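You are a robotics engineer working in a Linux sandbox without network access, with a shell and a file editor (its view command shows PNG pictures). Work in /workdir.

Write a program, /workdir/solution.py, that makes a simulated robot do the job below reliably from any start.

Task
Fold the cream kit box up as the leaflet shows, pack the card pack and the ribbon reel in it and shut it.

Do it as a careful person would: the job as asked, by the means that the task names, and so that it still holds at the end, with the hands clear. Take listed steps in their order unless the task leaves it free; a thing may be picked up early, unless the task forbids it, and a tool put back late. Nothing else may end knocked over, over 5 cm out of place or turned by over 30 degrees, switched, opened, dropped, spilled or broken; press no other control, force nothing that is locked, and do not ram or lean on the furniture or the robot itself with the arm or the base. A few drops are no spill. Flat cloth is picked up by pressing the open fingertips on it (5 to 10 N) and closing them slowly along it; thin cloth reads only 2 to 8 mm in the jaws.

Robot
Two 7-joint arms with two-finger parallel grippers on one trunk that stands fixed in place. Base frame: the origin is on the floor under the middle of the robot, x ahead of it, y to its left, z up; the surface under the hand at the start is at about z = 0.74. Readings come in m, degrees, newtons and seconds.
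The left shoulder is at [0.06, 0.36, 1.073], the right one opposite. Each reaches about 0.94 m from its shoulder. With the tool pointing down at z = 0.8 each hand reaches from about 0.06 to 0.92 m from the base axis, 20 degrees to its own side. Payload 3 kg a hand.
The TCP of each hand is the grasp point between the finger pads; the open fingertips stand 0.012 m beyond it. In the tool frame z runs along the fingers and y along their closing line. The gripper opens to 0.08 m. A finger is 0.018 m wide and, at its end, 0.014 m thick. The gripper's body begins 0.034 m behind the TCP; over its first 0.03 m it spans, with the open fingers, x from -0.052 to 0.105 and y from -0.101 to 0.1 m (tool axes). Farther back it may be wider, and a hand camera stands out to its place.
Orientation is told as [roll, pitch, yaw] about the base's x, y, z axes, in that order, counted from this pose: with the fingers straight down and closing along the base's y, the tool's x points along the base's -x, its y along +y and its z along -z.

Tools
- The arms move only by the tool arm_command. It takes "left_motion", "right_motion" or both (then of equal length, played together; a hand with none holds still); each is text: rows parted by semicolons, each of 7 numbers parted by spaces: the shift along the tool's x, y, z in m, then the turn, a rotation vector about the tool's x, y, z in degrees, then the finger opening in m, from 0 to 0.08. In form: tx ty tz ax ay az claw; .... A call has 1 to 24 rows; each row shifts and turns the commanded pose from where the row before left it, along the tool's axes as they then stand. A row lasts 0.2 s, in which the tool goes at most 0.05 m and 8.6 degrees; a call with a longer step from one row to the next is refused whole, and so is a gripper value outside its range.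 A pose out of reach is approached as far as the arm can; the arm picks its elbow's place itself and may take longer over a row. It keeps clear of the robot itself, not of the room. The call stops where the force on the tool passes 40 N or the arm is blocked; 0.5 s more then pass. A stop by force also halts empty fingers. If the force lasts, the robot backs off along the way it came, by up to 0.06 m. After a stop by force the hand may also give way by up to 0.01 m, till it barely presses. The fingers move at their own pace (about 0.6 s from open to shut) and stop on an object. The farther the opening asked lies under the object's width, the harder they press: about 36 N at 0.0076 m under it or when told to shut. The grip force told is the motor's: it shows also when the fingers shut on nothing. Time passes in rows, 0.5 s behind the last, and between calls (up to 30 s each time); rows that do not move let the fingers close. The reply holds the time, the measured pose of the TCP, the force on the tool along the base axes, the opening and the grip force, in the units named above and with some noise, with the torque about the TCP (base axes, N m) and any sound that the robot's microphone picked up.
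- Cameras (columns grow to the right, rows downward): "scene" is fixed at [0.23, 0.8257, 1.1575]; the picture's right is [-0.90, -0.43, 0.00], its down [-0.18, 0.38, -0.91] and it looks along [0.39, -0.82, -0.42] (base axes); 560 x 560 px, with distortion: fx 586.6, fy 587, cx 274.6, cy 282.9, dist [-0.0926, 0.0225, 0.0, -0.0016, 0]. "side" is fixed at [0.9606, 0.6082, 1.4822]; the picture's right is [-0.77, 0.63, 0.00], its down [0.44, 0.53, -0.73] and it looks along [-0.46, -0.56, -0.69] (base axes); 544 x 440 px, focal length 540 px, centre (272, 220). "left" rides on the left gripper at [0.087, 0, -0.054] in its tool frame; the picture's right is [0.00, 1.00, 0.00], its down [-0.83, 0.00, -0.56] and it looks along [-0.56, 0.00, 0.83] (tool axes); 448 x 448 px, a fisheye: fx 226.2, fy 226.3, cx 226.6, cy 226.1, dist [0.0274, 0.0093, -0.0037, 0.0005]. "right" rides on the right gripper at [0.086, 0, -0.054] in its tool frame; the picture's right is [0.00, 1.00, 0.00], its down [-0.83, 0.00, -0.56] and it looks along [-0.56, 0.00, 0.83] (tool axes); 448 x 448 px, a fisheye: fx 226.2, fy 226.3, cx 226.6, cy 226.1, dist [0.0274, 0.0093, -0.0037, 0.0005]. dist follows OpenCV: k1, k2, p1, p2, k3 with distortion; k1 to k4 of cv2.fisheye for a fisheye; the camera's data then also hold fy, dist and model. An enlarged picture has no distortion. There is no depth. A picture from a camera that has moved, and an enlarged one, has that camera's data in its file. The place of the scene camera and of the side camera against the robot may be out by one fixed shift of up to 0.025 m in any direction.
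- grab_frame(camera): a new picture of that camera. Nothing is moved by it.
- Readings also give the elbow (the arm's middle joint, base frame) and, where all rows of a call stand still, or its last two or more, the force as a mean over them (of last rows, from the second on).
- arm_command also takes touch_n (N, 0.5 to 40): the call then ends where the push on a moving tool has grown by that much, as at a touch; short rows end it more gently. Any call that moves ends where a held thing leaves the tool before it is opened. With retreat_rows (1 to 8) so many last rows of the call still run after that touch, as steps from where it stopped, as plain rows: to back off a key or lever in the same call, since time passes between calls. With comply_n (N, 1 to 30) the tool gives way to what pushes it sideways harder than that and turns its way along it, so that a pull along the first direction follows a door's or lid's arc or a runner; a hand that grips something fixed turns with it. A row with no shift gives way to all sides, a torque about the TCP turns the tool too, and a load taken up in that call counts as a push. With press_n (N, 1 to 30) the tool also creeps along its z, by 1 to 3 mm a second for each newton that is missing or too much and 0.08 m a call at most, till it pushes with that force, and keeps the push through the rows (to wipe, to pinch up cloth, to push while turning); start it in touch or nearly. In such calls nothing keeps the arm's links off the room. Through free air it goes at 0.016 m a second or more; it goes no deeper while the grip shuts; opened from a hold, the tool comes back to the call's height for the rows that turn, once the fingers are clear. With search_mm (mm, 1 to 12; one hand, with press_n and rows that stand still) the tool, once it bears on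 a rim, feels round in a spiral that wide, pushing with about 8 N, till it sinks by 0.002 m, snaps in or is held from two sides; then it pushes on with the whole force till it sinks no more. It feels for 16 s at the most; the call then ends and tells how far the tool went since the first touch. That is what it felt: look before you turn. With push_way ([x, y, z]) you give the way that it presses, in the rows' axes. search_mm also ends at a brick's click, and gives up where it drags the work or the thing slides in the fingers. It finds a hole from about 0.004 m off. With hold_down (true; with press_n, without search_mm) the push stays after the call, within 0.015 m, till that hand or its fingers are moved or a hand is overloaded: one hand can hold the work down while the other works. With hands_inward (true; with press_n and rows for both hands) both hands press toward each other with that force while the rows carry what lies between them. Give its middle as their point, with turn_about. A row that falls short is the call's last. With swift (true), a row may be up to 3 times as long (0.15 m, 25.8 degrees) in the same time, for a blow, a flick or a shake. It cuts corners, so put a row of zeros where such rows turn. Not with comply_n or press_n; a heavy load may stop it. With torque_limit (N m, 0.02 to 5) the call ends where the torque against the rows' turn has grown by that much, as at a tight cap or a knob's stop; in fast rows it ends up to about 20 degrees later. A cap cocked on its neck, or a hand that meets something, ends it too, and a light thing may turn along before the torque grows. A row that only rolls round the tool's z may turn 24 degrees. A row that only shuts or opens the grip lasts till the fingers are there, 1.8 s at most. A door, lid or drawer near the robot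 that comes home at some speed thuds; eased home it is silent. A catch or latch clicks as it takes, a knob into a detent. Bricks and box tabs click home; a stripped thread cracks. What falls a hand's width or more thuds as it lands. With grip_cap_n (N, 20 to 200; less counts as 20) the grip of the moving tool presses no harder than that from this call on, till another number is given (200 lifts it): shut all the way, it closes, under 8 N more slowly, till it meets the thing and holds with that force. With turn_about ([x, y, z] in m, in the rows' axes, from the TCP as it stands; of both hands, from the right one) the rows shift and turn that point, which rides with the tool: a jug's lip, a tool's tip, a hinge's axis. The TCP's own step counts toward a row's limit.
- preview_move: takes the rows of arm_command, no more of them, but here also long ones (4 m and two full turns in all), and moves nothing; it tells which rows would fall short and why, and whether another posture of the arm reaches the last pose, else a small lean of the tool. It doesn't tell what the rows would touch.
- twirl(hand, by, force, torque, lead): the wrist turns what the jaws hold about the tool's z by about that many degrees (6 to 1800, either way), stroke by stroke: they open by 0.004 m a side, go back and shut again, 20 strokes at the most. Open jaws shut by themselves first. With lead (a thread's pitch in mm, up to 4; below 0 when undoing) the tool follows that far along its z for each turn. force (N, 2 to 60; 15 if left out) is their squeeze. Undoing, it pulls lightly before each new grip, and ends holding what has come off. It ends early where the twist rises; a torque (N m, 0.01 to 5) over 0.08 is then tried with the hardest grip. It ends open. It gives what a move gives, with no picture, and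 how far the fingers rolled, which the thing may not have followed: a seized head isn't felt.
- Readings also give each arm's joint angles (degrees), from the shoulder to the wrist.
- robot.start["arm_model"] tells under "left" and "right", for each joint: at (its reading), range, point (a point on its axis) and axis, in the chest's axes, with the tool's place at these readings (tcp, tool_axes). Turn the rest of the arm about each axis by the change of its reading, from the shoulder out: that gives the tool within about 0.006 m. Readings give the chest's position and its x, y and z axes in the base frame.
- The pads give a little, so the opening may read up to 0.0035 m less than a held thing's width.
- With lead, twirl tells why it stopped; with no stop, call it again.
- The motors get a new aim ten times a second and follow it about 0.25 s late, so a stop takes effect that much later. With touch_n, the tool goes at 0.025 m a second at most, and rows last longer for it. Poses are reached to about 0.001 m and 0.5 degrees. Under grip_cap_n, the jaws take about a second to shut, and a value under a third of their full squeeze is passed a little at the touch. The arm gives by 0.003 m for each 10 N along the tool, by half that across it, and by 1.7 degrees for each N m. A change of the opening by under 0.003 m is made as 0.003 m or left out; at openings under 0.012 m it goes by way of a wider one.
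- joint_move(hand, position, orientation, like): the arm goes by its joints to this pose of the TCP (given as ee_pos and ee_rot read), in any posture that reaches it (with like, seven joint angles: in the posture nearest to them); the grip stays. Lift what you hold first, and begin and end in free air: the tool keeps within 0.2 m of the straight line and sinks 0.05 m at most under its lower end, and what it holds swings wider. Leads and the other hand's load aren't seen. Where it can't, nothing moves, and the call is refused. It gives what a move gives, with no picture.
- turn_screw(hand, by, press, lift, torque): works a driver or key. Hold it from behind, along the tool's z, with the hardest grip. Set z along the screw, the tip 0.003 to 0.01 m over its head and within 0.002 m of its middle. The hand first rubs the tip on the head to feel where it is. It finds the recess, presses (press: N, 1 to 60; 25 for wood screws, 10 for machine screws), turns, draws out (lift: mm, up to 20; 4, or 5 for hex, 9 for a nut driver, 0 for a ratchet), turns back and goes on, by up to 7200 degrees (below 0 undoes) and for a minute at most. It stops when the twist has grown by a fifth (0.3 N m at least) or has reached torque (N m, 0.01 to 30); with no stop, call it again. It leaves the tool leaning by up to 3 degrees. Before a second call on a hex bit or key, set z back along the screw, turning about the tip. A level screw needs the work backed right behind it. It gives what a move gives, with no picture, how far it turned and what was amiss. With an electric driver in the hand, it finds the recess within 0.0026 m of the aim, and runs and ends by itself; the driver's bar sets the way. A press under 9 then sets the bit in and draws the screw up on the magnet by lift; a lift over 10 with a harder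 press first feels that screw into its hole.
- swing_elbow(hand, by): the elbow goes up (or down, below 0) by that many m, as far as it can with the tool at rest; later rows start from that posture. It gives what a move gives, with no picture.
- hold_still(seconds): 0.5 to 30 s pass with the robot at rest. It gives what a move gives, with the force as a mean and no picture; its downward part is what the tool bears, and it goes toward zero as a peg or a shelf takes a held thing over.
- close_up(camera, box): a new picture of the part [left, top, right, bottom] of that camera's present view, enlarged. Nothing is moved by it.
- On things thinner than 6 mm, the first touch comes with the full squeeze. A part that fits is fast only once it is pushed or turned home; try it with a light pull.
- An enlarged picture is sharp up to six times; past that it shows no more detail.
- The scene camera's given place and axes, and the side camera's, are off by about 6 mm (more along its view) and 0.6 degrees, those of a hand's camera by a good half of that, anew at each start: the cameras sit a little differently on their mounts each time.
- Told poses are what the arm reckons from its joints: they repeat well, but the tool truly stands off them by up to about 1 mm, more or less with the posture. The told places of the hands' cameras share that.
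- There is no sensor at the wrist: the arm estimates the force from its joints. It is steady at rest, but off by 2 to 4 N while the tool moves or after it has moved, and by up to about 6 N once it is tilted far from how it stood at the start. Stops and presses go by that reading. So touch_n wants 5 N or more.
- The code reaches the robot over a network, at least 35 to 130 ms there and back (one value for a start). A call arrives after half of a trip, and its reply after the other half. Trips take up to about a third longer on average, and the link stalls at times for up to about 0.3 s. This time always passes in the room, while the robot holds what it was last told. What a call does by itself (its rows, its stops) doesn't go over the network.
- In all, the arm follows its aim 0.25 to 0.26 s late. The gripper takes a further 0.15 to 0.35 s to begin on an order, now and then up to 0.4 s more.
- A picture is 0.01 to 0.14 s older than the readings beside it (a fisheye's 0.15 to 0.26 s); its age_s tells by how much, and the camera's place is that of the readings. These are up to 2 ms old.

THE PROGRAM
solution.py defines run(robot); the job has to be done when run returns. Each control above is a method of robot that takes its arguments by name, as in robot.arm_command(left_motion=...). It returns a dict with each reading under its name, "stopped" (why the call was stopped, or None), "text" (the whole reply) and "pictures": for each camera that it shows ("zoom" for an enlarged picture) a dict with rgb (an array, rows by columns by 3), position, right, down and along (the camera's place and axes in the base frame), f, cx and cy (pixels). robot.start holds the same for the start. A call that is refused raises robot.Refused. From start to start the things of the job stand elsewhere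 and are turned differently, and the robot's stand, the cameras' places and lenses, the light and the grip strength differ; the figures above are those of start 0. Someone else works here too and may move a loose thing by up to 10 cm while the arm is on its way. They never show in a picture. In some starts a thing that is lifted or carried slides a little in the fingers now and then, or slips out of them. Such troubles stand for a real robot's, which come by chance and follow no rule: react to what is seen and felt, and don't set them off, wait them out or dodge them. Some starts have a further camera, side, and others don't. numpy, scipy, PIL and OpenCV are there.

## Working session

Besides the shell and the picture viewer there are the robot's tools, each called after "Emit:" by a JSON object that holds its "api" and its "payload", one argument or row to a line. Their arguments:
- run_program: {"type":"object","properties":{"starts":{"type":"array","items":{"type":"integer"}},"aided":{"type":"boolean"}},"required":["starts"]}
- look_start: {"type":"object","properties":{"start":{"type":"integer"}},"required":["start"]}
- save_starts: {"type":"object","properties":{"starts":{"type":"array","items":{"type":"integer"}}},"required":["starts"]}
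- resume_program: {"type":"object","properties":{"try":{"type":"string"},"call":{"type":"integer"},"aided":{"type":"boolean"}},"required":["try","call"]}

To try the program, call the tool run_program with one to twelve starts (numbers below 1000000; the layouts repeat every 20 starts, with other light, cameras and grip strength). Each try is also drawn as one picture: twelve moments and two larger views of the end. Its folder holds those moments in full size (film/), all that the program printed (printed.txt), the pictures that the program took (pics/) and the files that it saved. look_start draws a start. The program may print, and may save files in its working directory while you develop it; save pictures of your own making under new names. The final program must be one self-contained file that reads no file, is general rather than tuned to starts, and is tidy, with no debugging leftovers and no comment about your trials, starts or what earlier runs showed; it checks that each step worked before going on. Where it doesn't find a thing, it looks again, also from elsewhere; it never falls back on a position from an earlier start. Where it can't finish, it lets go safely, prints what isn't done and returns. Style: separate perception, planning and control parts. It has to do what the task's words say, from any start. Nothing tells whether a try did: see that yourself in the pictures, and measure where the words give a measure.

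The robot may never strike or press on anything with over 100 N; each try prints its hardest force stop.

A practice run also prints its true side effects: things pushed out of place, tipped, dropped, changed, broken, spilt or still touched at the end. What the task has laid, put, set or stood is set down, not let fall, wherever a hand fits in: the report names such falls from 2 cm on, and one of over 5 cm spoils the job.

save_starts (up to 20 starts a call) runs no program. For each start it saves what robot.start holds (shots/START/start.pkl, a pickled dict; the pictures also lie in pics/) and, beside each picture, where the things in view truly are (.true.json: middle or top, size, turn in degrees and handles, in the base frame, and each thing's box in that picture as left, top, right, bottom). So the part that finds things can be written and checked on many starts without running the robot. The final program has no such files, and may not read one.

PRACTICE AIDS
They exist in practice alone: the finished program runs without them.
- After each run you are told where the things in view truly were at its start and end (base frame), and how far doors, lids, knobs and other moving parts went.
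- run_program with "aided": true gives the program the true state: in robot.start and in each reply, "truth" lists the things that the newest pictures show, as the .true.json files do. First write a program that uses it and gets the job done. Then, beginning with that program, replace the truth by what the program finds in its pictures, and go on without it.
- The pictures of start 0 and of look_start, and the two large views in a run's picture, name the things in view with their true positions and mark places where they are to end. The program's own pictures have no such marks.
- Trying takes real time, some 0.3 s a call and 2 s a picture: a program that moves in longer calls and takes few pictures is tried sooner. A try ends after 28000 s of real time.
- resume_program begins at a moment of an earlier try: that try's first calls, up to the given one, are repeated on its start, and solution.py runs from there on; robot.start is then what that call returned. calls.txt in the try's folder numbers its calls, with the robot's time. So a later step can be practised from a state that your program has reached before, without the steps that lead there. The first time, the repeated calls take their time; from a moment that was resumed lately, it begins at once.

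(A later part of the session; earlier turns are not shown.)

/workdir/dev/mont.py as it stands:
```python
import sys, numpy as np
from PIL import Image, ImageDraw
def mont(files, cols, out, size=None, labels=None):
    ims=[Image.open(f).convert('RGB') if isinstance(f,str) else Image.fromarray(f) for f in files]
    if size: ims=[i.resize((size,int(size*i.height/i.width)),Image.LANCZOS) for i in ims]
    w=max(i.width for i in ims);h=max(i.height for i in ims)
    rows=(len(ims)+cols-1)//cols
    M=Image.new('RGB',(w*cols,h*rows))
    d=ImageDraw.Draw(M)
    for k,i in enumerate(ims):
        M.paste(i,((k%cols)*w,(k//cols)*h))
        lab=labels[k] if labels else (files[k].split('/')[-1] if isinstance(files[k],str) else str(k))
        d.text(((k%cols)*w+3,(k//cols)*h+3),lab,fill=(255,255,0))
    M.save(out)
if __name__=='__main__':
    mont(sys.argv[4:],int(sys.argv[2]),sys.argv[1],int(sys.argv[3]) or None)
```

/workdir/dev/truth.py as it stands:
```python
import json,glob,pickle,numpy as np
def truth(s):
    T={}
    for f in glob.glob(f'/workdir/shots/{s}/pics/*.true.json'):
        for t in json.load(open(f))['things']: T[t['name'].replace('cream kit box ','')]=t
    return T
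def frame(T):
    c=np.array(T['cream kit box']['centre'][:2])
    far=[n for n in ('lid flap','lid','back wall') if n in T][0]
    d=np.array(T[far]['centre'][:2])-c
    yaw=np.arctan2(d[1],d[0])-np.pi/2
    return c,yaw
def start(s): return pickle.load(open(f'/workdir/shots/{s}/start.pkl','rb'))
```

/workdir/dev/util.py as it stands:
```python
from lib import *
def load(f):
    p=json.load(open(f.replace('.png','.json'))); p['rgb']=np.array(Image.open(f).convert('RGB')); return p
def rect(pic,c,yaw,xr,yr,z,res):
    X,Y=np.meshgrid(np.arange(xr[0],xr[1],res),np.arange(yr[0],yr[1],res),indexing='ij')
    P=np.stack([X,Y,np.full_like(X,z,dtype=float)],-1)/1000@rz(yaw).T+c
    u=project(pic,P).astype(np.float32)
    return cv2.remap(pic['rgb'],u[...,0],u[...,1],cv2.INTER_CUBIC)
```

```bash
cd /workdir; ls; ls dev runs | head -80; cat dev/lib.py; cat dev/mk.sh dev/last.sh
```

```text
dev
pics
runs
shots
solution.py
start0
dev:
clear.py
e1.py
e2.py
e3.py
e4.py
last.sh
lib.py
m.png
m2.png
m_left.png
m_right.png
m_scene.png
mk.sh
model.py
mont.py
truth.py
util.py

runs:
002_start2
003_start16
004_start16
005_start16
006_start16
007_start16
008_start16
009_start16
import numpy as np, json, pickle
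import cv2
from scipy.spatial.transform import Rotation as Rot
from PIL import Image
np.set_printoptions(precision=1, suppress=True, linewidth=200)
DOWN=np.diag([-1.0,1.0,-1.0])
def log(*a):
    with open('log.txt','a') as f: print(*a,file=f)
def rx(a): return Rot.from_euler('x',a,degrees=True).as_matrix()
def ry(a): return Rot.from_euler('y',a,degrees=True).as_matrix()
def rz(a): return Rot.from_euler('z',a,degrees=True).as_matrix()
def rpy(r): return Rot.from_euler('xyz',r,degrees=True).as_matrix()@DOWN
def V(*a): return np.array(a,float)

def project(pic,P):
    d=np.asarray(P,float)-np.asarray(pic['position'])
    x,y,z=d@np.asarray(pic['right']),d@np.asarray(pic['down']),d@np.asarray(pic['along'])
    k=pic.get('dist'); m=pic.get('model')
    if m=='fisheye':
        r=np.hypot(x,y)+1e-12; th=np.arctan2(r,z); t2=th*th
        s=th*(1+t2*(k[0]+t2*(k[1]+t2*(k[2]+t2*k[3]))))/r
        u,v=x*s,y*s
    else:
        u,v=x/z,y/z
        if k is not None:
            r2=u*u+v*v; g=1+r2*(k[0]+r2*(k[1]+r2*k[4]))
            u,v=u*g+2*k[2]*u*v+k[3]*(r2+2*u*u),v*g+k[2]*(r2+2*v*v)+2*k[3]*u*v
    return np.stack([pic['f']*u+pic['cx'],pic.get('fy',pic['f'])*v+pic['cy']],-1)

class Rig:
    def __init__(s,robot):
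        s.robot=robot; s.r=robot.start; s.cmd={}; s.gap={}
        for h in ('left','right'):
            s.sync(h); s.gap[h]=min(0.08,round(s.r[h+'_finger_gap'],3))
            if s.gap[h]<0.002: s.gap[h]=0
        s.c=np.zeros(3); s.B=np.eye(3); s.T={}; s.n=0
        s.note(s.r)
    def note(s,r):
        for t in r.get('truth',[]): s.T[t['name'].replace('cream kit box ','')]=dict(t,t=r.get('t'))
    def meas(s,h): return V(*s.r[h+'_ee_pos']),rpy(s.r[h+'_ee_rot'])
    def sync(s,h): s.cmd[h]=s.meas(h)
    def setbox(s):
        T=s.T; c=V(*T['cream kit box']['centre'])
        yaw=T['cream kit box']['yaw']
        if 'lid' in T and 'back wall' in T and abs(T['back wall']['now'])<30:
            d=V(*T['lid']['pivot'])-c; 
            if 'lid flap' in T and abs(T['lid']['now'])<30: d=V(*T['lid flap']['pivot'])-c
            yaw=np.degrees(np.arctan2(d[1],d[0]))-90
        s.c=V(c[0],c[1],0.74); s.B=rz(yaw); s.yaw=yaw
    def P(s,tip,R,off=(0,0,12)):
        """box-frame mm position of the tool point off (mm, tool axes) -> world TCP pose"""
        Rw=s.B@R
        return s.c+s.B@V(*tip)/1000-Rw@V(*off)/1000,Rw
    def where(s,h,off=(0,0,12)):
        p,R=s.meas(h); return s.B.T@(p+R@V(*off)/1000-s.c)*1000
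    def go(s,left=None,right=None,step=0.04,turn=8.0,tail=0,**kw):
        """paths: lists of (pos,R[,gap]); equal length if both"""
        paths={h:([p] if isinstance(p,tuple) else p) for h,p in (('left',left),('right',right)) if p is not None}
        n=len(next(iter(paths.values()))); s.last=list(paths)
        cur={h:s.cmd[h] for h in paths}; rows={h:[] for h in paths}; poses={h:[] for h in paths}
        gap=dict(s.gap)
        for i in range(n):
            k=1
            for h,p in paths.items():
                k=max(k,int(np.ceil(np.linalg.norm(p[i][0]-cur[h][0])/step-1e-6)),int(np.ceil(np.degrees(Rot.from_matrix(cur[h][1].T@p[i][1]).magnitude())/turn-1e-6)))
            for h,p in paths.items():
                p0,R0=cur[h]; w=Rot.from_matrix(R0.T@p[i][1]).as_rotvec(); a,A=p0,R0
                g0=gap[h]
                if len(p[i])>2: gap[h]=p[i][2]
                for j in range(1,k+1):
                    b=p0+(p[i][0]-p0)*j/k; Bm=R0@Rot.from_rotvec(w*j/k).as_matrix()
                    rows[h].append(list(A.T@(b-a))+list(np.degrees(w/k))+[gap[h]]); poses[h].append((b,Bm)); a,A=b,Bm
                cur[h]=(a,A)
        for h in paths:
            for _ in range(tail): rows[h].append([0]*6+[gap[h]]); poses[h].append(cur[h])
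        m=len(next(iter(rows.values())))
        for i in range(0,m,24):
            a={h+'_motion':';'.join(' '.join(f'{v:.6f}' for v in r) for r in rows[h][i:i+24]) for h in paths}
            s.r=s.robot.arm_command(**a,**kw); s.note(s.r); s.n+=1
            for h in paths: s.cmd[h]=poses[h][min(m,i+24)-1]; s.gap[h]=rows[h][min(m,i+24)-1][6]
            extra=[l for l in s.r['text'].split('\n') if not l.startswith(('t:','left_','right_','chest','left joints','right joints','stops so far'))]
            if extra and not s.r['stopped']: log('   !',' / '.join(extra)[-130:])
            if s.r['stopped'] and 'touch_n' not in kw or 'out of reach' in s.r['text']:
                log('ABORT',s.r['stopped'],s.r['left_joint angles'],s.r['right_joint angles']); s.show('abort',hands=['left','right']); s.snap('scene',(0,0,100),0.25); s.snap('side',(0,0,100),0.25); raise SystemExit
            if s.r['stopped'] or 'press_n' in kw or 'out of reach' in s.r['text']:
                for h in paths: s.sync(h)
                if s.r['stopped']: log('   stopped',s.r['stopped'][:70]); return False
        return True
    def rest(s,h):
        s.go(**{h:s.cmd[h]},tail=1); s.sync(h)
    def hold(s,h,tip,R,n=15,gap=0.0):
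        s.go(**{h:g_(s,tip,R,10)+(gap,)},tail=1); s.sync(h)
        s.go(**{h:g_(s,tip,R,1.5)},step=0.005)
        s.go(**{h:[s.cmd[h]]*6},press_n=n,hold_down=True)
    def show(s,tag,parts=(),hands=None):
        o=f"{tag:10s} #{s.n} t={s.r['t']:.0f}"
        for h in hands or s.last:
            p,R=s.meas(h)
            o+=f" {h[0].upper()} {s.where(h)} e{s.B.T@(p-s.cmd[h][0])*1000} F{s.B.T@V(*s.r[h+'_ft_force'])}"
        b=s.T.get('cream kit box')
        if b: o+=" box%s y%d t%d"%(np.round(s.B.T@(V(*b['centre'])-s.c)*1000).astype(int),b['yaw'],b['tilt'])
        for n in parts:
            if n in s.T: o+=f" | {n}={s.T[n]['now']}"+('' if s.T[n]['t']==s.r['t'] else '(old)')
        log(o)
    def snap(s,cam='scene',centre=(0,0,20),half=0.12):
        pic=s.robot.start['pictures'].get(cam) if s.robot.start.get('pictures') else None
        pic=pic or CAMS[cam]
        c=s.c+s.B@V(*centre)/1000
        u=project(pic,c); w=pic['f']*half/np.linalg.norm(c-np.asarray(pic['position']))
        r=s.robot.close_up(camera=cam,box=[int(u[0]-w),int(u[1]-w),int(u[0]+w),int(u[1]+w)]); s.n+=1
        return r

def g_(s,tip,R,dz): return s.P(V(*tip)+V(0,0,dz),R)
#!/bin/bash
cat /workdir/dev/lib.py "$@" > /workdir/solution.py
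#!/bin/bash
cd /workdir; d=$(ls -d runs/* | sort -V | tail -1); echo $d; cat $d/log.txt; tail -n 12 $d/printed.txt | cut -c1-300; python3 dev/mont.py dev/m.png ${1:-4} ${2:-450} $d/pics/*_zoom.png
```

```bash
cd /workdir; cat dev/model.py; cat dev/clear.py; cat dev/e4.py
```

```text
from util import *
import truth as TR
S0=TR.start(16); AM=S0['arm_model']; CH=V(0,0,1.073)
def fk(h,q,AM=AM):
    m=AM[h]; R=np.eye(3); t=np.zeros(3); Ts=[]; ax=[]; pt=[]
    for i in range(7):
        a=V(*m['axis'][i]); a/=np.linalg.norm(a); p=V(*m['point'][i])
        ax.append(R@a); pt.append(R@p+t+CH)
        Ri=Rot.from_rotvec(a*np.radians(q[i]-m['at'][i])).as_matrix()
        t=t+R@(p-Ri@p); R=R@Ri
    return R@V(*m['tcp'])+t+CH, R@np.array(m['tool_axes']).T, np.array(pt), np.array(ax)
def ik(h,q,p,R,it=60):
    q=np.array(q,float); lo,hi=np.array(AM[h]['range']).T
    for _ in range(it):
        c,C,pt,ax=fk(h,q)
        e=np.r_[p-c,0.3*Rot.from_matrix(R@C.T).as_rotvec()]
        if np.linalg.norm(e)<1e-4: break
        e*=min(1,0.04/np.linalg.norm(e))
        J=np.vstack([np.cross(ax,c-pt).T,0.3*ax.T])
        q=np.clip(q+np.degrees(J.T@np.linalg.solve(J@J.T+1e-5*np.eye(6),e)),lo,hi)
    return q,np.linalg.norm(e)
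def caps(h,q):
    c,C,pt,ax=fk(h,q); sg=1 if h=='right' else -1
    w=pt[4]; f=ax[4]*sg; a6=-sg*ax[5]; z=C[:,2]; j7=c-z*0.207
    o=np.cross(f,a6)
    return [('upper',pt[1],pt[2],0.06),('elbow',pt[3]-ax[3]*0.06,pt[3]+ax[3]*0.06,0.06),
      ('fore',w-f*0.31,w-f*0.21,0.06),('fore2',w-f*0.2-a6*0.08,w-f*0.0-a6*0.085,0.03),
      ('w6',w-a6*0.065,w+a6*0.01,0.052),('w6b',w,j7,0.045),('l7',j7-z*0.035,j7+z*0.06,0.046)]
def segd(a,b,c,d):
    t=np.linspace(0,1,25)[:,None]; A=a+(b-a)*t; B=c+(d-c)*t
    return np.linalg.norm(A[:,None]-B[None],axis=2).min()
def armdist(ql,qr):
    return sorted((round(1000*(segd(a[1],a[2],b[1],b[2])-a[3]-b[3])),a[0],b[0]) for a in caps('left',ql) for b in caps('right',qr))[:2]
def boxc(x,y,z): return np.array([[a,b,c] for a in x for b in y for c in z],float)
CAMR=np.array([[-0.83,0,-0.56],[0,1,0],[-0.56,0,0.83]])
def hand_parts(gap):
    g=gap*500
    P={'bar':np.vstack([boxc((-20,20),(-95,95),(-34,)),boxc((-28,28),(-101,101),(-45,-90))]),
       'block':boxc((-52,-32),(-20,20),(-84,-44)),
       'cam':boxc((-13,13),(-13,13),(-26,0))@CAMR+V(87,0,-54),
       'pilot':boxc((-40,40),(0,95),(-135,-100))}
    for s in (1,-1):
        P['f%d'%s]=np.vstack([boxc((-9,9),(s*g,s*(g+14)),(12,-6)),boxc((-10,10),(s*(g+12),s*(g+26)),(-34,))])
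    return P
def overlay(pic,h,q,gap,im,pose=None):
    c,C,_,_=fk(h,q)
    if pose: c,C=pose
    for n,p in hand_parts(gap).items():
        u=project(pic,p/1000@C.T+c)
        cv2.polylines(im,[cv2.convexHull((u*16).astype(np.int32))],True,(0,255,0),1,cv2.LINE_AA,4)
    if q is not None:
      sp=np.random.default_rng(0).normal(size=(400,3)); sp/=np.linalg.norm(sp,axis=1)[:,None]
      for n,a,b,r in caps(h,q):
        P=np.vstack([a+sp*r,b+sp*r])
        if ((P-pic['position'])@pic['along']).min()<0.1: continue
        cv2.polylines(im,[cv2.convexHull((project(pic,P)*16).astype(np.int32))],True,(255,0,0),1,cv2.LINE_AA,4)

def sym(h): return h+[(-x,y) for x,y in h[::-1]]
PANELS={
 'base':(None,None,None,sym([(86.5,-66.5),(86.5,66.5)])),
 'front':('base',(0,-66.5),(-1,0),sym([(86.5,-66.5),(88,-73),(88,-119.5)])),
 'top':('front',(0,-119.5),(-1,0),sym([(84,-119.5),(84,-126.5)])),
 'inner':('top',(0,-126.5),(-1,0),sym([(83.7,-126.5),(81,-177.5),(65.5,-177.5),(63.5,-180.5),(31.5,-180.5),(29.5,-177.5)])),
 'back':('base',(0,66.5),(1,0),sym([(86.5,66.5),(86.5,119.6)])),
 'lid':('back',(0,119.6),(1,0),sym([(82.5,119.6),(82.5,242.7)])),
 'flap':('lid',(0,242.7),(1,0),sym([(77,242.7),(65.3,287)]))}
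for n,s in (('L',-1),('R',1)):
    f=lambda h:[(s*x,y) for x,y in h]
    PANELS['side'+n]=('base',(s*86.5,0),(0,-s),f([(86.5,-63.5),(139.5,-63.5),(139.5,63.5),(86.5,63.5)]))
    PANELS['earF'+n]=('side'+n,(0,-63.3),(-1,0),f([(89.5,-63.5),(137.3,-63.5),(137.3,-103),(128,-123),(89.5,-123)]))
    PANELS['earB'+n]=('side'+n,(0,63.3),(1,0),f([(89.5,63.5),(137.3,63.5),(137.3,103),(128,123),(89.5,123)]))
    PANELS['wing'+n]=('lid',(s*82,0),(0,-s),f([(82.5,125.5),(90.5,127.5),(100,133.5),(108.5,143),(118,158),(126.5,175),(126.5,219),(82.5,236)]))
def ptf(n,ang):
    par,pv,ax,_=PANELS[n]
    if par is None: return np.eye(3),np.zeros(3)
    R0,t0=ptf(par,ang); R=Rot.from_rotvec(V(*ax,0)*np.radians(ang.get(n,0))).as_matrix(); p=V(*pv,1.5)
    return R0@R,t0+R0@(p-R@p)
def ppoly(n,ang,z=3):
    R,t=ptf(n,ang); P=np.array(PANELS[n][3],float); return np.c_[P,np.full(len(P),z)]@R.T+t
def draw_box(pic,im,c,yaw,ang={},col=(0,0,255)):
    for n in PANELS:
        P=ppoly(n,ang); P=np.vstack([P[i]+(P[(i+1)%len(P)]-P[i])*np.linspace(0,1,8)[:,None] for i in range(len(P))])
        cv2.polylines(im,[(project(pic,P/1000@rz(yaw).T+c)*16).astype(np.int32)],True,col,1,cv2.LINE_AA,4)
def up(p,k):
    p=dict(p); p['rgb']=cv2.resize(p['rgb'],None,fx=k,fy=k,interpolation=cv2.INTER_CUBIC)
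    for a in ('f','fy'):
        if a in p: p[a]*=k
    for a in ('cx','cy'): p[a]=(p[a]+0.5)*k-0.5
    return p
from model import *
from scipy.spatial import ConvexHull
from functools import lru_cache
def hull(P,d=7):
    H=ConvexHull(P); eq=np.unique(np.round(H.equations,4),axis=0); pts=[P[H.vertices]]
    for s in H.simplices:
        a,b,c=P[s]; n=max(1,int(max(np.linalg.norm(b-a),np.linalg.norm(c-a),np.linalg.norm(c-b))/d))
        pts.append(np.array([a+(b-a)*i/n+(c-a)*j/n for i in range(n+1) for j in range(n+1-i)]))
    pts=np.vstack(pts); _,i=np.unique(np.round(pts/d*1.2),axis=0,return_index=True)
    return eq,np.vstack([P[H.vertices],pts[i]])
@lru_cache(None)
def parts(h,g):
    s=1 if h=='left' else -1
    P={'bar':np.vstack([boxc((-18,18),(-97,97),(-34,)),boxc((-20,20),(-102,102),(-42,-90)),boxc((-32,32),(-20,20),(-92,-100)),boxc((-10,10),(-s*102,),(-120,))]),
       'block':boxc((-52,-32),(-20,20),(-84,-44)),
       'cam':boxc((-13,13),(-13,13),(-26,0))@CAMR+V(87,0,-54),
       'stalk':np.vstack([boxc((85,92),(-5,5),(-62,-72)),boxc((20,27),(-5,5),(-95,-105))]),
       'pilot':np.vstack([boxc((-30,30),(s*88,),(-120,-102)),boxc((-42,42),(-30,30),(-150,-102))])}
    for t in (1,-1):
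        P['f%d'%t]=np.vstack([boxc((-9,9),(t*g,t*(g+14)),(12,-6)),boxc((-10,10),(t*(g+12),t*(g+26)),(-34,))])
    return {n:hull(p,7 if n[0]!='f' else 5) for n,p in P.items()}
def sd(eq,p): return (p@eq[:,:3].T+eq[:,3]).max(1)
def hand_hand(L,R):
    out=[]
    (pl,Rl,gl),(pr,Rr,gr)=L,R
    M=Rl.T@Rr; t=Rl.T@(pr-pl)*1000
    A=parts('left',round(gl*500)); B=parts('right',round(gr*500))
    for b,(eb,qb) in B.items():
        qb=qb@M.T+t
        for a,(ea,qa) in A.items():
            d=sd(ea,qb).min()
            if d<40: d=max(d,sd(eb,(qa-t)@M).min())
            out.append((round(d),a,b))
    return min(out)
def hand_pts(h,H,skip=()):
    p,R,g=H
    return {n:q/1000@R.T+p for n,(e,q) in parts(h,round(g*500)).items() if n[0] not in skip}
def pt_caps(P,C):
    out=[]
    for n,a,b,r in C:
        t=np.clip((P-a)@(b-a)/max((b-a)@(b-a),1e-9),0,1)
        out.append((round(1000*(np.linalg.norm(P-a-t[:,None]*(b-a),axis=1).min()-r)),n))
    return min(out)
@lru_cache(None)
def ppts(n):
    P=np.array(PANELS[n][3],float)
    E=np.vstack([P[i]+(P[(i+1)%len(P)]-P[i])*np.linspace(0,1,2+int(np.linalg.norm(P[(i+1)%len(P)]-P[i])/5))[:,None] for i in range(len(P))])
    G=np.array([(x,y) for x in np.arange(P[:,0].min(),P[:,0].max(),10) for y in np.arange(P[:,1].min(),P[:,1].max(),10) if cv2.pointPolygonTest(P.astype(np.float32),(x,y),False)>0]).reshape(-1,2)
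    Q=np.vstack([E,G]); return np.c_[Q,np.full(len(Q),1.5)]
def hand_card(h,H,c,B,ang,fingers=False):
    p,R,g=H; out=[(99,'','')]
    for n in PANELS:
        Rp,t=ptf(n,ang); Q=ppts(n)@Rp.T+t; Q=Q[Q[:,2]>5]
        if not len(Q): continue
        Q=((Q/1000@B.T+c)-p)@R*1000
        for a,(e,q) in parts(h,round(g*500)).items():
            if a[0]=='f' and not fingers: continue
            out.append((round(sd(e,Q).min()-1.5),a,n))
    for a,P in hand_pts(h,H,'f').items(): out.append((round((P[:,2].min()-0.743)*1000),a,'flat'))
    return min(out)
def arms(ql,qr,L,R):
    cl,cr=caps('left',ql),caps('right',qr)
    o=[min((round(1000*(segd(a[1],a[2],b[1],b[2])-a[3]-b[3])),a[0],b[0]) for a in cl for b in cr)]
    for n,P in hand_pts('left',L,'f').items(): d=pt_caps(P,cr); o.append((d[0],n,d[1]))
    for n,P in hand_pts('right',R,'f').items(): d=pt_caps(P,cl); o.append((d[0],d[1],n))
    return min(o)
def track(h,q,p,R):
    c,C,_,_=fk(h,q); w=Rot.from_matrix(R@C.T).as_rotvec(); n=max(1,int(np.linalg.norm(w)/0.15),int(np.linalg.norm(p-c)/0.04))
    for i in range(1,n+1): q,e=ik(h,q,c+(p-c)*i/n,Rot.from_rotvec(w*i/n).as_matrix()@C)
    return q,e
HOME={'left':[5.,4,0,117,0,59,5],'right':[5.,4,0,117,0,59,5]}
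def ik_az(h,p,R,az,q=None,it=80):
    q=np.array(HOME[h] if q is None else q,float); lo,hi=np.array(AM[h]['range']).T
    want=V(np.cos(np.radians(az)),np.sin(np.radians(az)),0); z=R[:,2]; want=want-z*(want@z); want/=np.linalg.norm(want)
    wt=R.T@want
    c,C,pt,ax=fk(h,q); d=C.T@(pt[4]-c); sg=np.sign(ax[6]@C[:,2])
    q7=q[6]-sg*np.degrees(np.arctan2(d[0]*wt[1]-d[1]*wt[0],d[0]*wt[0]+d[1]*wt[1]))
    q7=(q7+45+180)%360-180-45
    q[6]=q7
    # start with the wrist offset where it is and swing it over
    c,C,pt,ax=fk(h,q)
    for _ in range(it):
        c,C,pt,ax=fk(h,q)
        e=np.r_[p-c,0.3*Rot.from_matrix(R@C.T).as_rotvec()]
        if np.linalg.norm(e)<1e-4: break
        e*=min(1,0.05/np.linalg.norm(e))
        J=np.vstack([np.cross(ax,c-pt).T,0.3*ax.T])[:,:6]
        dq=np.degrees(np.linalg.solve(J.T@J+1e-4*np.eye(6),J.T@e)); q[:6]+=dq*min(1,15/np.abs(dq).max())
    return q,np.linalg.norm(e),round(min((q-lo).min(),(hi-q).min()))
def run(robot):
    g=Rig(robot); g.setbox()
    RL=rx(-25)@rz(90)@DOWN
    g.go(left=g.P((-100,125,120),RL)+(0.0,),right=g.P((-110,-120,150),DOWN)+(0.08,))
    g.hold('left',(-100,110,6),RL,25); g.show('hold'); g.setbox()
    RR=rx(4)@DOWN; off=(0,-40,12); part='left front ear'
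    def pad(y,z): return g.P((-108,y,z),RR,off)+(0.08,)
    def arc(th,r,drop=1.0):
        t=np.radians(th); return pad(-63.5-r*np.cos(t)-1.5*np.sin(t),max(0.6,1.5+r*np.sin(t)-1.5*np.cos(t)-drop))
    g.go(right=pad(-130,20),tail=1); g.sync('right')
    g.go(right=pad(-127,0.6),step=0.01,tail=2); g.show('down',[part])
    g.go(right=arc(0,56.5),step=0.002,tail=1)
    g.go(right=[arc(t,56.5,-0.6+t*0.05) for t in range(2,31,2)],tail=2); g.show('30',[part,'left side'])
    g.go(right=[arc(t,55,1+(t-30)*0.3) for t in range(32,51,3)],tail=2); g.show('50',[part,'left side'])
    g.go(right=pad(-130,35),step=0.01,tail=1); g.sync('right'); g.show('rel',[part])
    low=[pad(-127,0.6),arc(0,56.5)]+[arc(t,56,0) for t in range(4,31,4)]
    for y,z in ((-80,40),(-65,40),(-55,40),(-45,35),(-35,25),(-25,18)):
        g.go(right=low+[pad(-100,30),pad(y,z)],step=0.01,tail=2); g.show(f'y{y}',[part,'left side'])
        g.go(right=[pad(y-10,z),pad(-127,35)],step=0.01,tail=2); g.show('rel',[part,'left side'])
    robot.hold_still(seconds=20); g.rest('right'); g.show('+20s',[part])
    g.snap('side',(0,0,20),0.2)
```

View /workdir/start0/pics/000_scene.png

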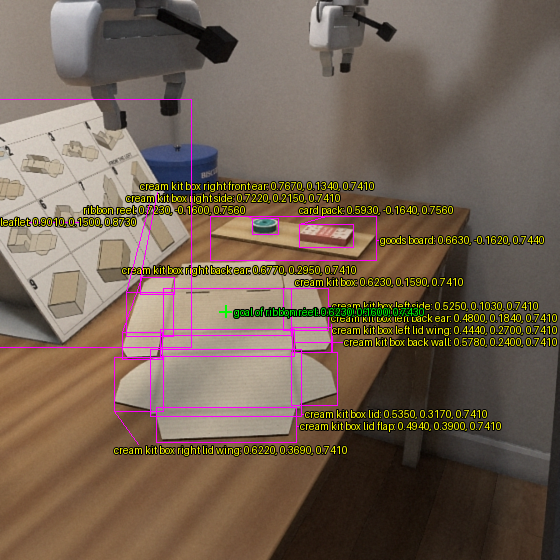

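View /workdir/start0/pics/000_side.png

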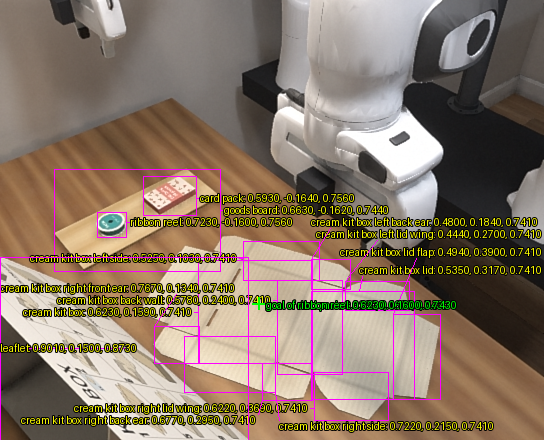

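```bash
cd /workdir; cat dev/truth.py dev/util.py dev/mont.py; python3 - <<'E'
import sys; sys.path.insert(0,'dev')
import truth as T, json
t=T.truth(16)
for k in list(t)[:40] if isinstance(t,dict) else t: print(k, json.dumps(t[k])[:330])
E
cat runs/009_start16/log.txt | cut -c1-220; ls runs/009_start16
```

```text
import json,glob,pickle,numpy as np
def truth(s):
    T={}
    for f in glob.glob(f'/workdir/shots/{s}/pics/*.true.json'):
        for t in json.load(open(f))['things']: T[t['name'].replace('cream kit box ','')]=t
    return T
def frame(T):
    c=np.array(T['cream kit box']['centre'][:2])
    far=[n for n in ('lid flap','lid','back wall') if n in T][0]
    d=np.array(T[far]['centre'][:2])-c
    yaw=np.arctan2(d[1],d[0])-np.pi/2
    return c,yaw
def start(s): return pickle.load(open(f'/workdir/shots/{s}/start.pkl','rb'))
from lib import *
def load(f):
    p=json.load(open(f.replace('.png','.json'))); p['rgb']=np.array(Image.open(f).convert('RGB')); return p
def rect(pic,c,yaw,xr,yr,z,res):
    X,Y=np.meshgrid(np.arange(xr[0],xr[1],res),np.arange(yr[0],yr[1],res),indexing='ij')
    P=np.stack([X,Y,np.full_like(X,z,dtype=float)],-1)/1000@rz(yaw).T+c
    u=project(pic,P).astype(np.float32)
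    return cv2.remap(pic['rgb'],u[...,0],u[...,1],cv2.INTER_CUBIC)
import sys, numpy as np
from PIL import Image, ImageDraw
def mont(files, cols, out, size=None, labels=None):
    ims=[Image.open(f).convert('RGB') if isinstance(f,str) else Image.fromarray(f) for f in files]
    if size: ims=[i.resize((size,int(size*i.height/i.width)),Image.LANCZOS) for i in ims]
    w=max(i.width for i in ims);h=max(i.height for i in ims)
    rows=(len(ims)+cols-1)//cols
    M=Image.new('RGB',(w*cols,h*rows))
    d=ImageDraw.Draw(M)
    for k,i in enumerate(ims):
        M.paste(i,((k%cols)*w,(k//cols)*h))
        lab=labels[k] if labels else (files[k].split('/')[-1] if isinstance(files[k],str) else str(k))
        d.text(((k%cols)*w+3,(k//cols)*h+3),lab,fill=(255,255,0))
    M.save(out)
if __name__=='__main__':
    mont(sys.argv[4:],int(sys.argv[2]),sys.argv[1],int(sys.argv[3]) or None)
cream kit box {"name": "cream kit box", "centre": [0.537, 0.017, 0.741], "size": [0.173, 0.133, 0.003], "yaw": 4.0, "tilt": 0, "foot_top_z": [0.74, 0.743], "box": [80, 16, 208, 147]}
card pack {"name": "card pack", "centre": [0.539, -0.259, 0.756], "size": [0.055, 0.09, 0.016], "yaw": -85.0, "tilt": 0, "foot_top_z": [0.748, 0.764], "box": [-13, 74, 48, 149]}
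inside {"name": "cream kit box inside", "top": [0.536, 0.019, 0.743], "size": [0.146, 0.096], "yaw": 4.0}
ribbon reel {"name": "ribbon reel", "centre": [0.669, -0.255, 0.756], "size": [0.052, 0.052, 0.016], "yaw": -88.0, "tilt": 0, "foot_top_z": [0.748, 0.764], "box": [21, 161, 48, 193]}
right back ear {"name": "cream kit box right back ear", "centre": [0.643, 0.117, 0.741], "handles": [[0.637, 0.14, 0.741]], "moves": "turns", "axis": [1.0, 0.07, 0.0], "pivot": [0.646, 0.088, 0.741], "now": 0.0, "shut_open": [90.0, 0.0], "box": [200, 130, 241, 161]}
right lid wing {"name": "cream kit box right lid wing", "centre": [0.625, 0.208, 0.741], "handles": [[0.642, 0.222, 0.741]], "moves": "turns", "axis": [0.07, -1.0, 0.0], "pivot": [0.606, 0.204, 0.741], "now": 0.0, "shut_open": [90.0, 0.0], "box": [242, 120, 314, 154]}
right side {"name": "cream kit box right side", "centre": [0.649, 0.025, 0.741], "moves": "turns", "axis": [0.07, -1.0, 0.0], "pivot": [0.623, 0.023, 0.741], "now": -0.0, "shut_open": [90.0, 0.0], "box": [122, 130, 205, 171]}
back wall {"name": "cream kit box back wall", "centre": [0.53, 0.11, 0.741], "moves": "turns", "axis": [1.0, 0.07, 0.0], "pivot": [0.532, 0.084, 0.741], "now": -0.0, "shut_open": [90.0, 0.0], "box": [182, 13, 239, 131]}
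lid {"name": "cream kit box lid", "centre": [0.524, 0.198, 0.741], "moves": "turns", "axis": [1.0, 0.07, 0.0], "pivot": [0.528, 0.137, 0.741], "now": -0.0, "shut_open": [90.0, 0.0], "box": [230, 10, 341, 133]}
leaflet {"name": "leaflet", "centre": [0.888, -0.013, 0.873], "size": [0.42, 0.193, 0.265], "yaw": -93.0, "tilt": 0, "foot_top_z": [0.74, 1.005], "box": [24, 219, 275, 381]}
right front ear {"name": "cream kit box right front ear", "centre": [0.656, -0.067, 0.741], "handles": [[0.653, -0.09, 0.741]], "moves": "turns", "axis": [-1.0, -0.07, 0.0], "pivot": [0.654, -0.038, 0.741], "now": -0.0, "shut_open": [90.0, 0.0], "box": [93, 142, 133, 174]}
lid flap {"name": "cream kit box lid flap", "centre": [0.519, 0.281, 0.741], "handles": [[0.518, 0.296, 0.741]], "moves": "turns", "axis": [1.0, 0.07, 0.0], "pivot": [0.52, 0.259, 0.741], "now": 0.0, "shut_open": [90.0, 0.0], "box": [298, 19, 368, 129]}
goods board {"name": "goods board", "centre": [0.609, -0.257, 0.744], "size": [0.12, 0.3, 0.008], "yaw": -88.0, "tilt": 0, "foot_top_z": [0.74, 0.748], "box": [-31, 38, 103, 217]}
left back ear {"name": "cream kit box left back ear", "centre": [0.417, 0.102, 0.741], "handles": [[0.426, 0.125, 0.741]], "moves": "turns", "axis": [1.0, 0.07, 0.0], "pivot": [0.419, 0.073, 0.741], "now": 0.0, "shut_open": [90.0, 0.0], "box": [181, -18, 233, 16]}
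front wall {"name": "cream kit box front wall", "centre": [0.543, -0.076, 0.741], "moves": "turns", "axis": [-1.0, -0.07, 0.0], "pivot": [0.541, -0.049, 0.741], "now": -0.0, "shut_open": [90.0, 0.0], "box": [49, 28, 143, 154]}
left lid wing {"name": "cream kit box left lid wing", "centre": [0.423, 0.194, 0.741], "handles": [[0.404, 0.206, 0.741]], "moves": "turns", "axis": [-0.07, 1.0, 0.0], "pivot": [0.442, 0.193, 0.741], "now": 0.0, "shut_open": [90.0, 0.0], "box": [234, -16, 314, 24]}
hold       #4 t=7 L [-99.1 109.2   6.1] e[0. 0. 0.] F[-5.5  8.5 25.9] box[1 0 2] y4 t0
down       #6 t=10 R [-108.5  -86.4    3.6] e[-0.5  0.7  0.2] F[-0.4 -0.2  1. ] box[0 0 2] y4 t0 | left front ear=-0.0
30         #8 t=16 R [-108.3  -76.6   30.8] e[-0.3 -3.2  0.5] F[-1.  -9.3  2. ] box[-1 -1  2] y4 t0 | left front ear=27.1 | left side=0.2
50         #9 t=18 R [-108.1  -66.5   43.7] e[-0.1 -6.1  5.3] F[ -4.1 -19.2  16.6] box[-1 -1  2] y4 t0 | left front ear=43.6 | left side=0.1
rel        #10 t=20 R [-108.6  -90.3   38.1] e[0. 0. 0.] F[-1.  -0.9  0.8] box[-1 -1  2] y4 t0 | left front ear=17.8
y-80       #11 t=24 R [-107.8  -44.4   39.7] e[ 0.3 -4.3 -3.1] F[ -1.7 -12.9  -5.3] box[ 0 -1  2] y4 t0 | left front ear=68.9 | left side=0.2
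rel        #12 t=26 R [-107.5  -86.4   38.2] e[0.5 0.8 0.4] F[-0.6  1.8  0.9] box[ 0 -1  2] y4 t0 | left front ear=32.7 | left side=0.2
y-65       #13 t=31 R [-106.6  -33.1   38.6] e[ 1.4 -8.4 -4.3] F[  1.  -25.2  -3.1] box[2 2 2] y4 t0 | left front ear=75.6 | left side=0.1
rel        #14 t=33 R [-108.   -86.3   38. ] e[0.  0.8 0.2] F[-0.3 -0.6  1. ] box[2 0 2] y4 t0 | left front ear=36.7 | left side=0.2
y-55       #15 t=38 R [-105.6  -27.    39.7] e[  2.5 -12.4  -3.2] F[ -2.1 -38.   -4.5] box[3 4 2] y3 t0 | left front ear=80.0 | left side=0.1
rel        #16 t=40 R [-107.   -86.7   38.5] e[1.  0.4 0.7] F[-0.   0.8  0.4] box[ 1 -1  2] y3 t0 | left front ear=40.2 | left side=0.2
ABORT stopped in row 21 (right hand): the force on the tool passed its limit at 44 N (the readings are from after the stop) (hand on the other arm); the commanded pose is now the measured one [16.1, 25.2, 13.0, 140.9, 98
abort      #17 t=45 L [-94.9 114.2   8.4] e[5.2 6.4 1.5] F[0.  2.1 0.3] R [-105.5  -26.6   35.1] e[  2.5 -22.4  -2.8] F[ 0.7  0.1 -0.4] box[ 5 23  2] y0 t0
calls.txt
film
film.png
log.txt
pics
printed.txt
solution.py
```

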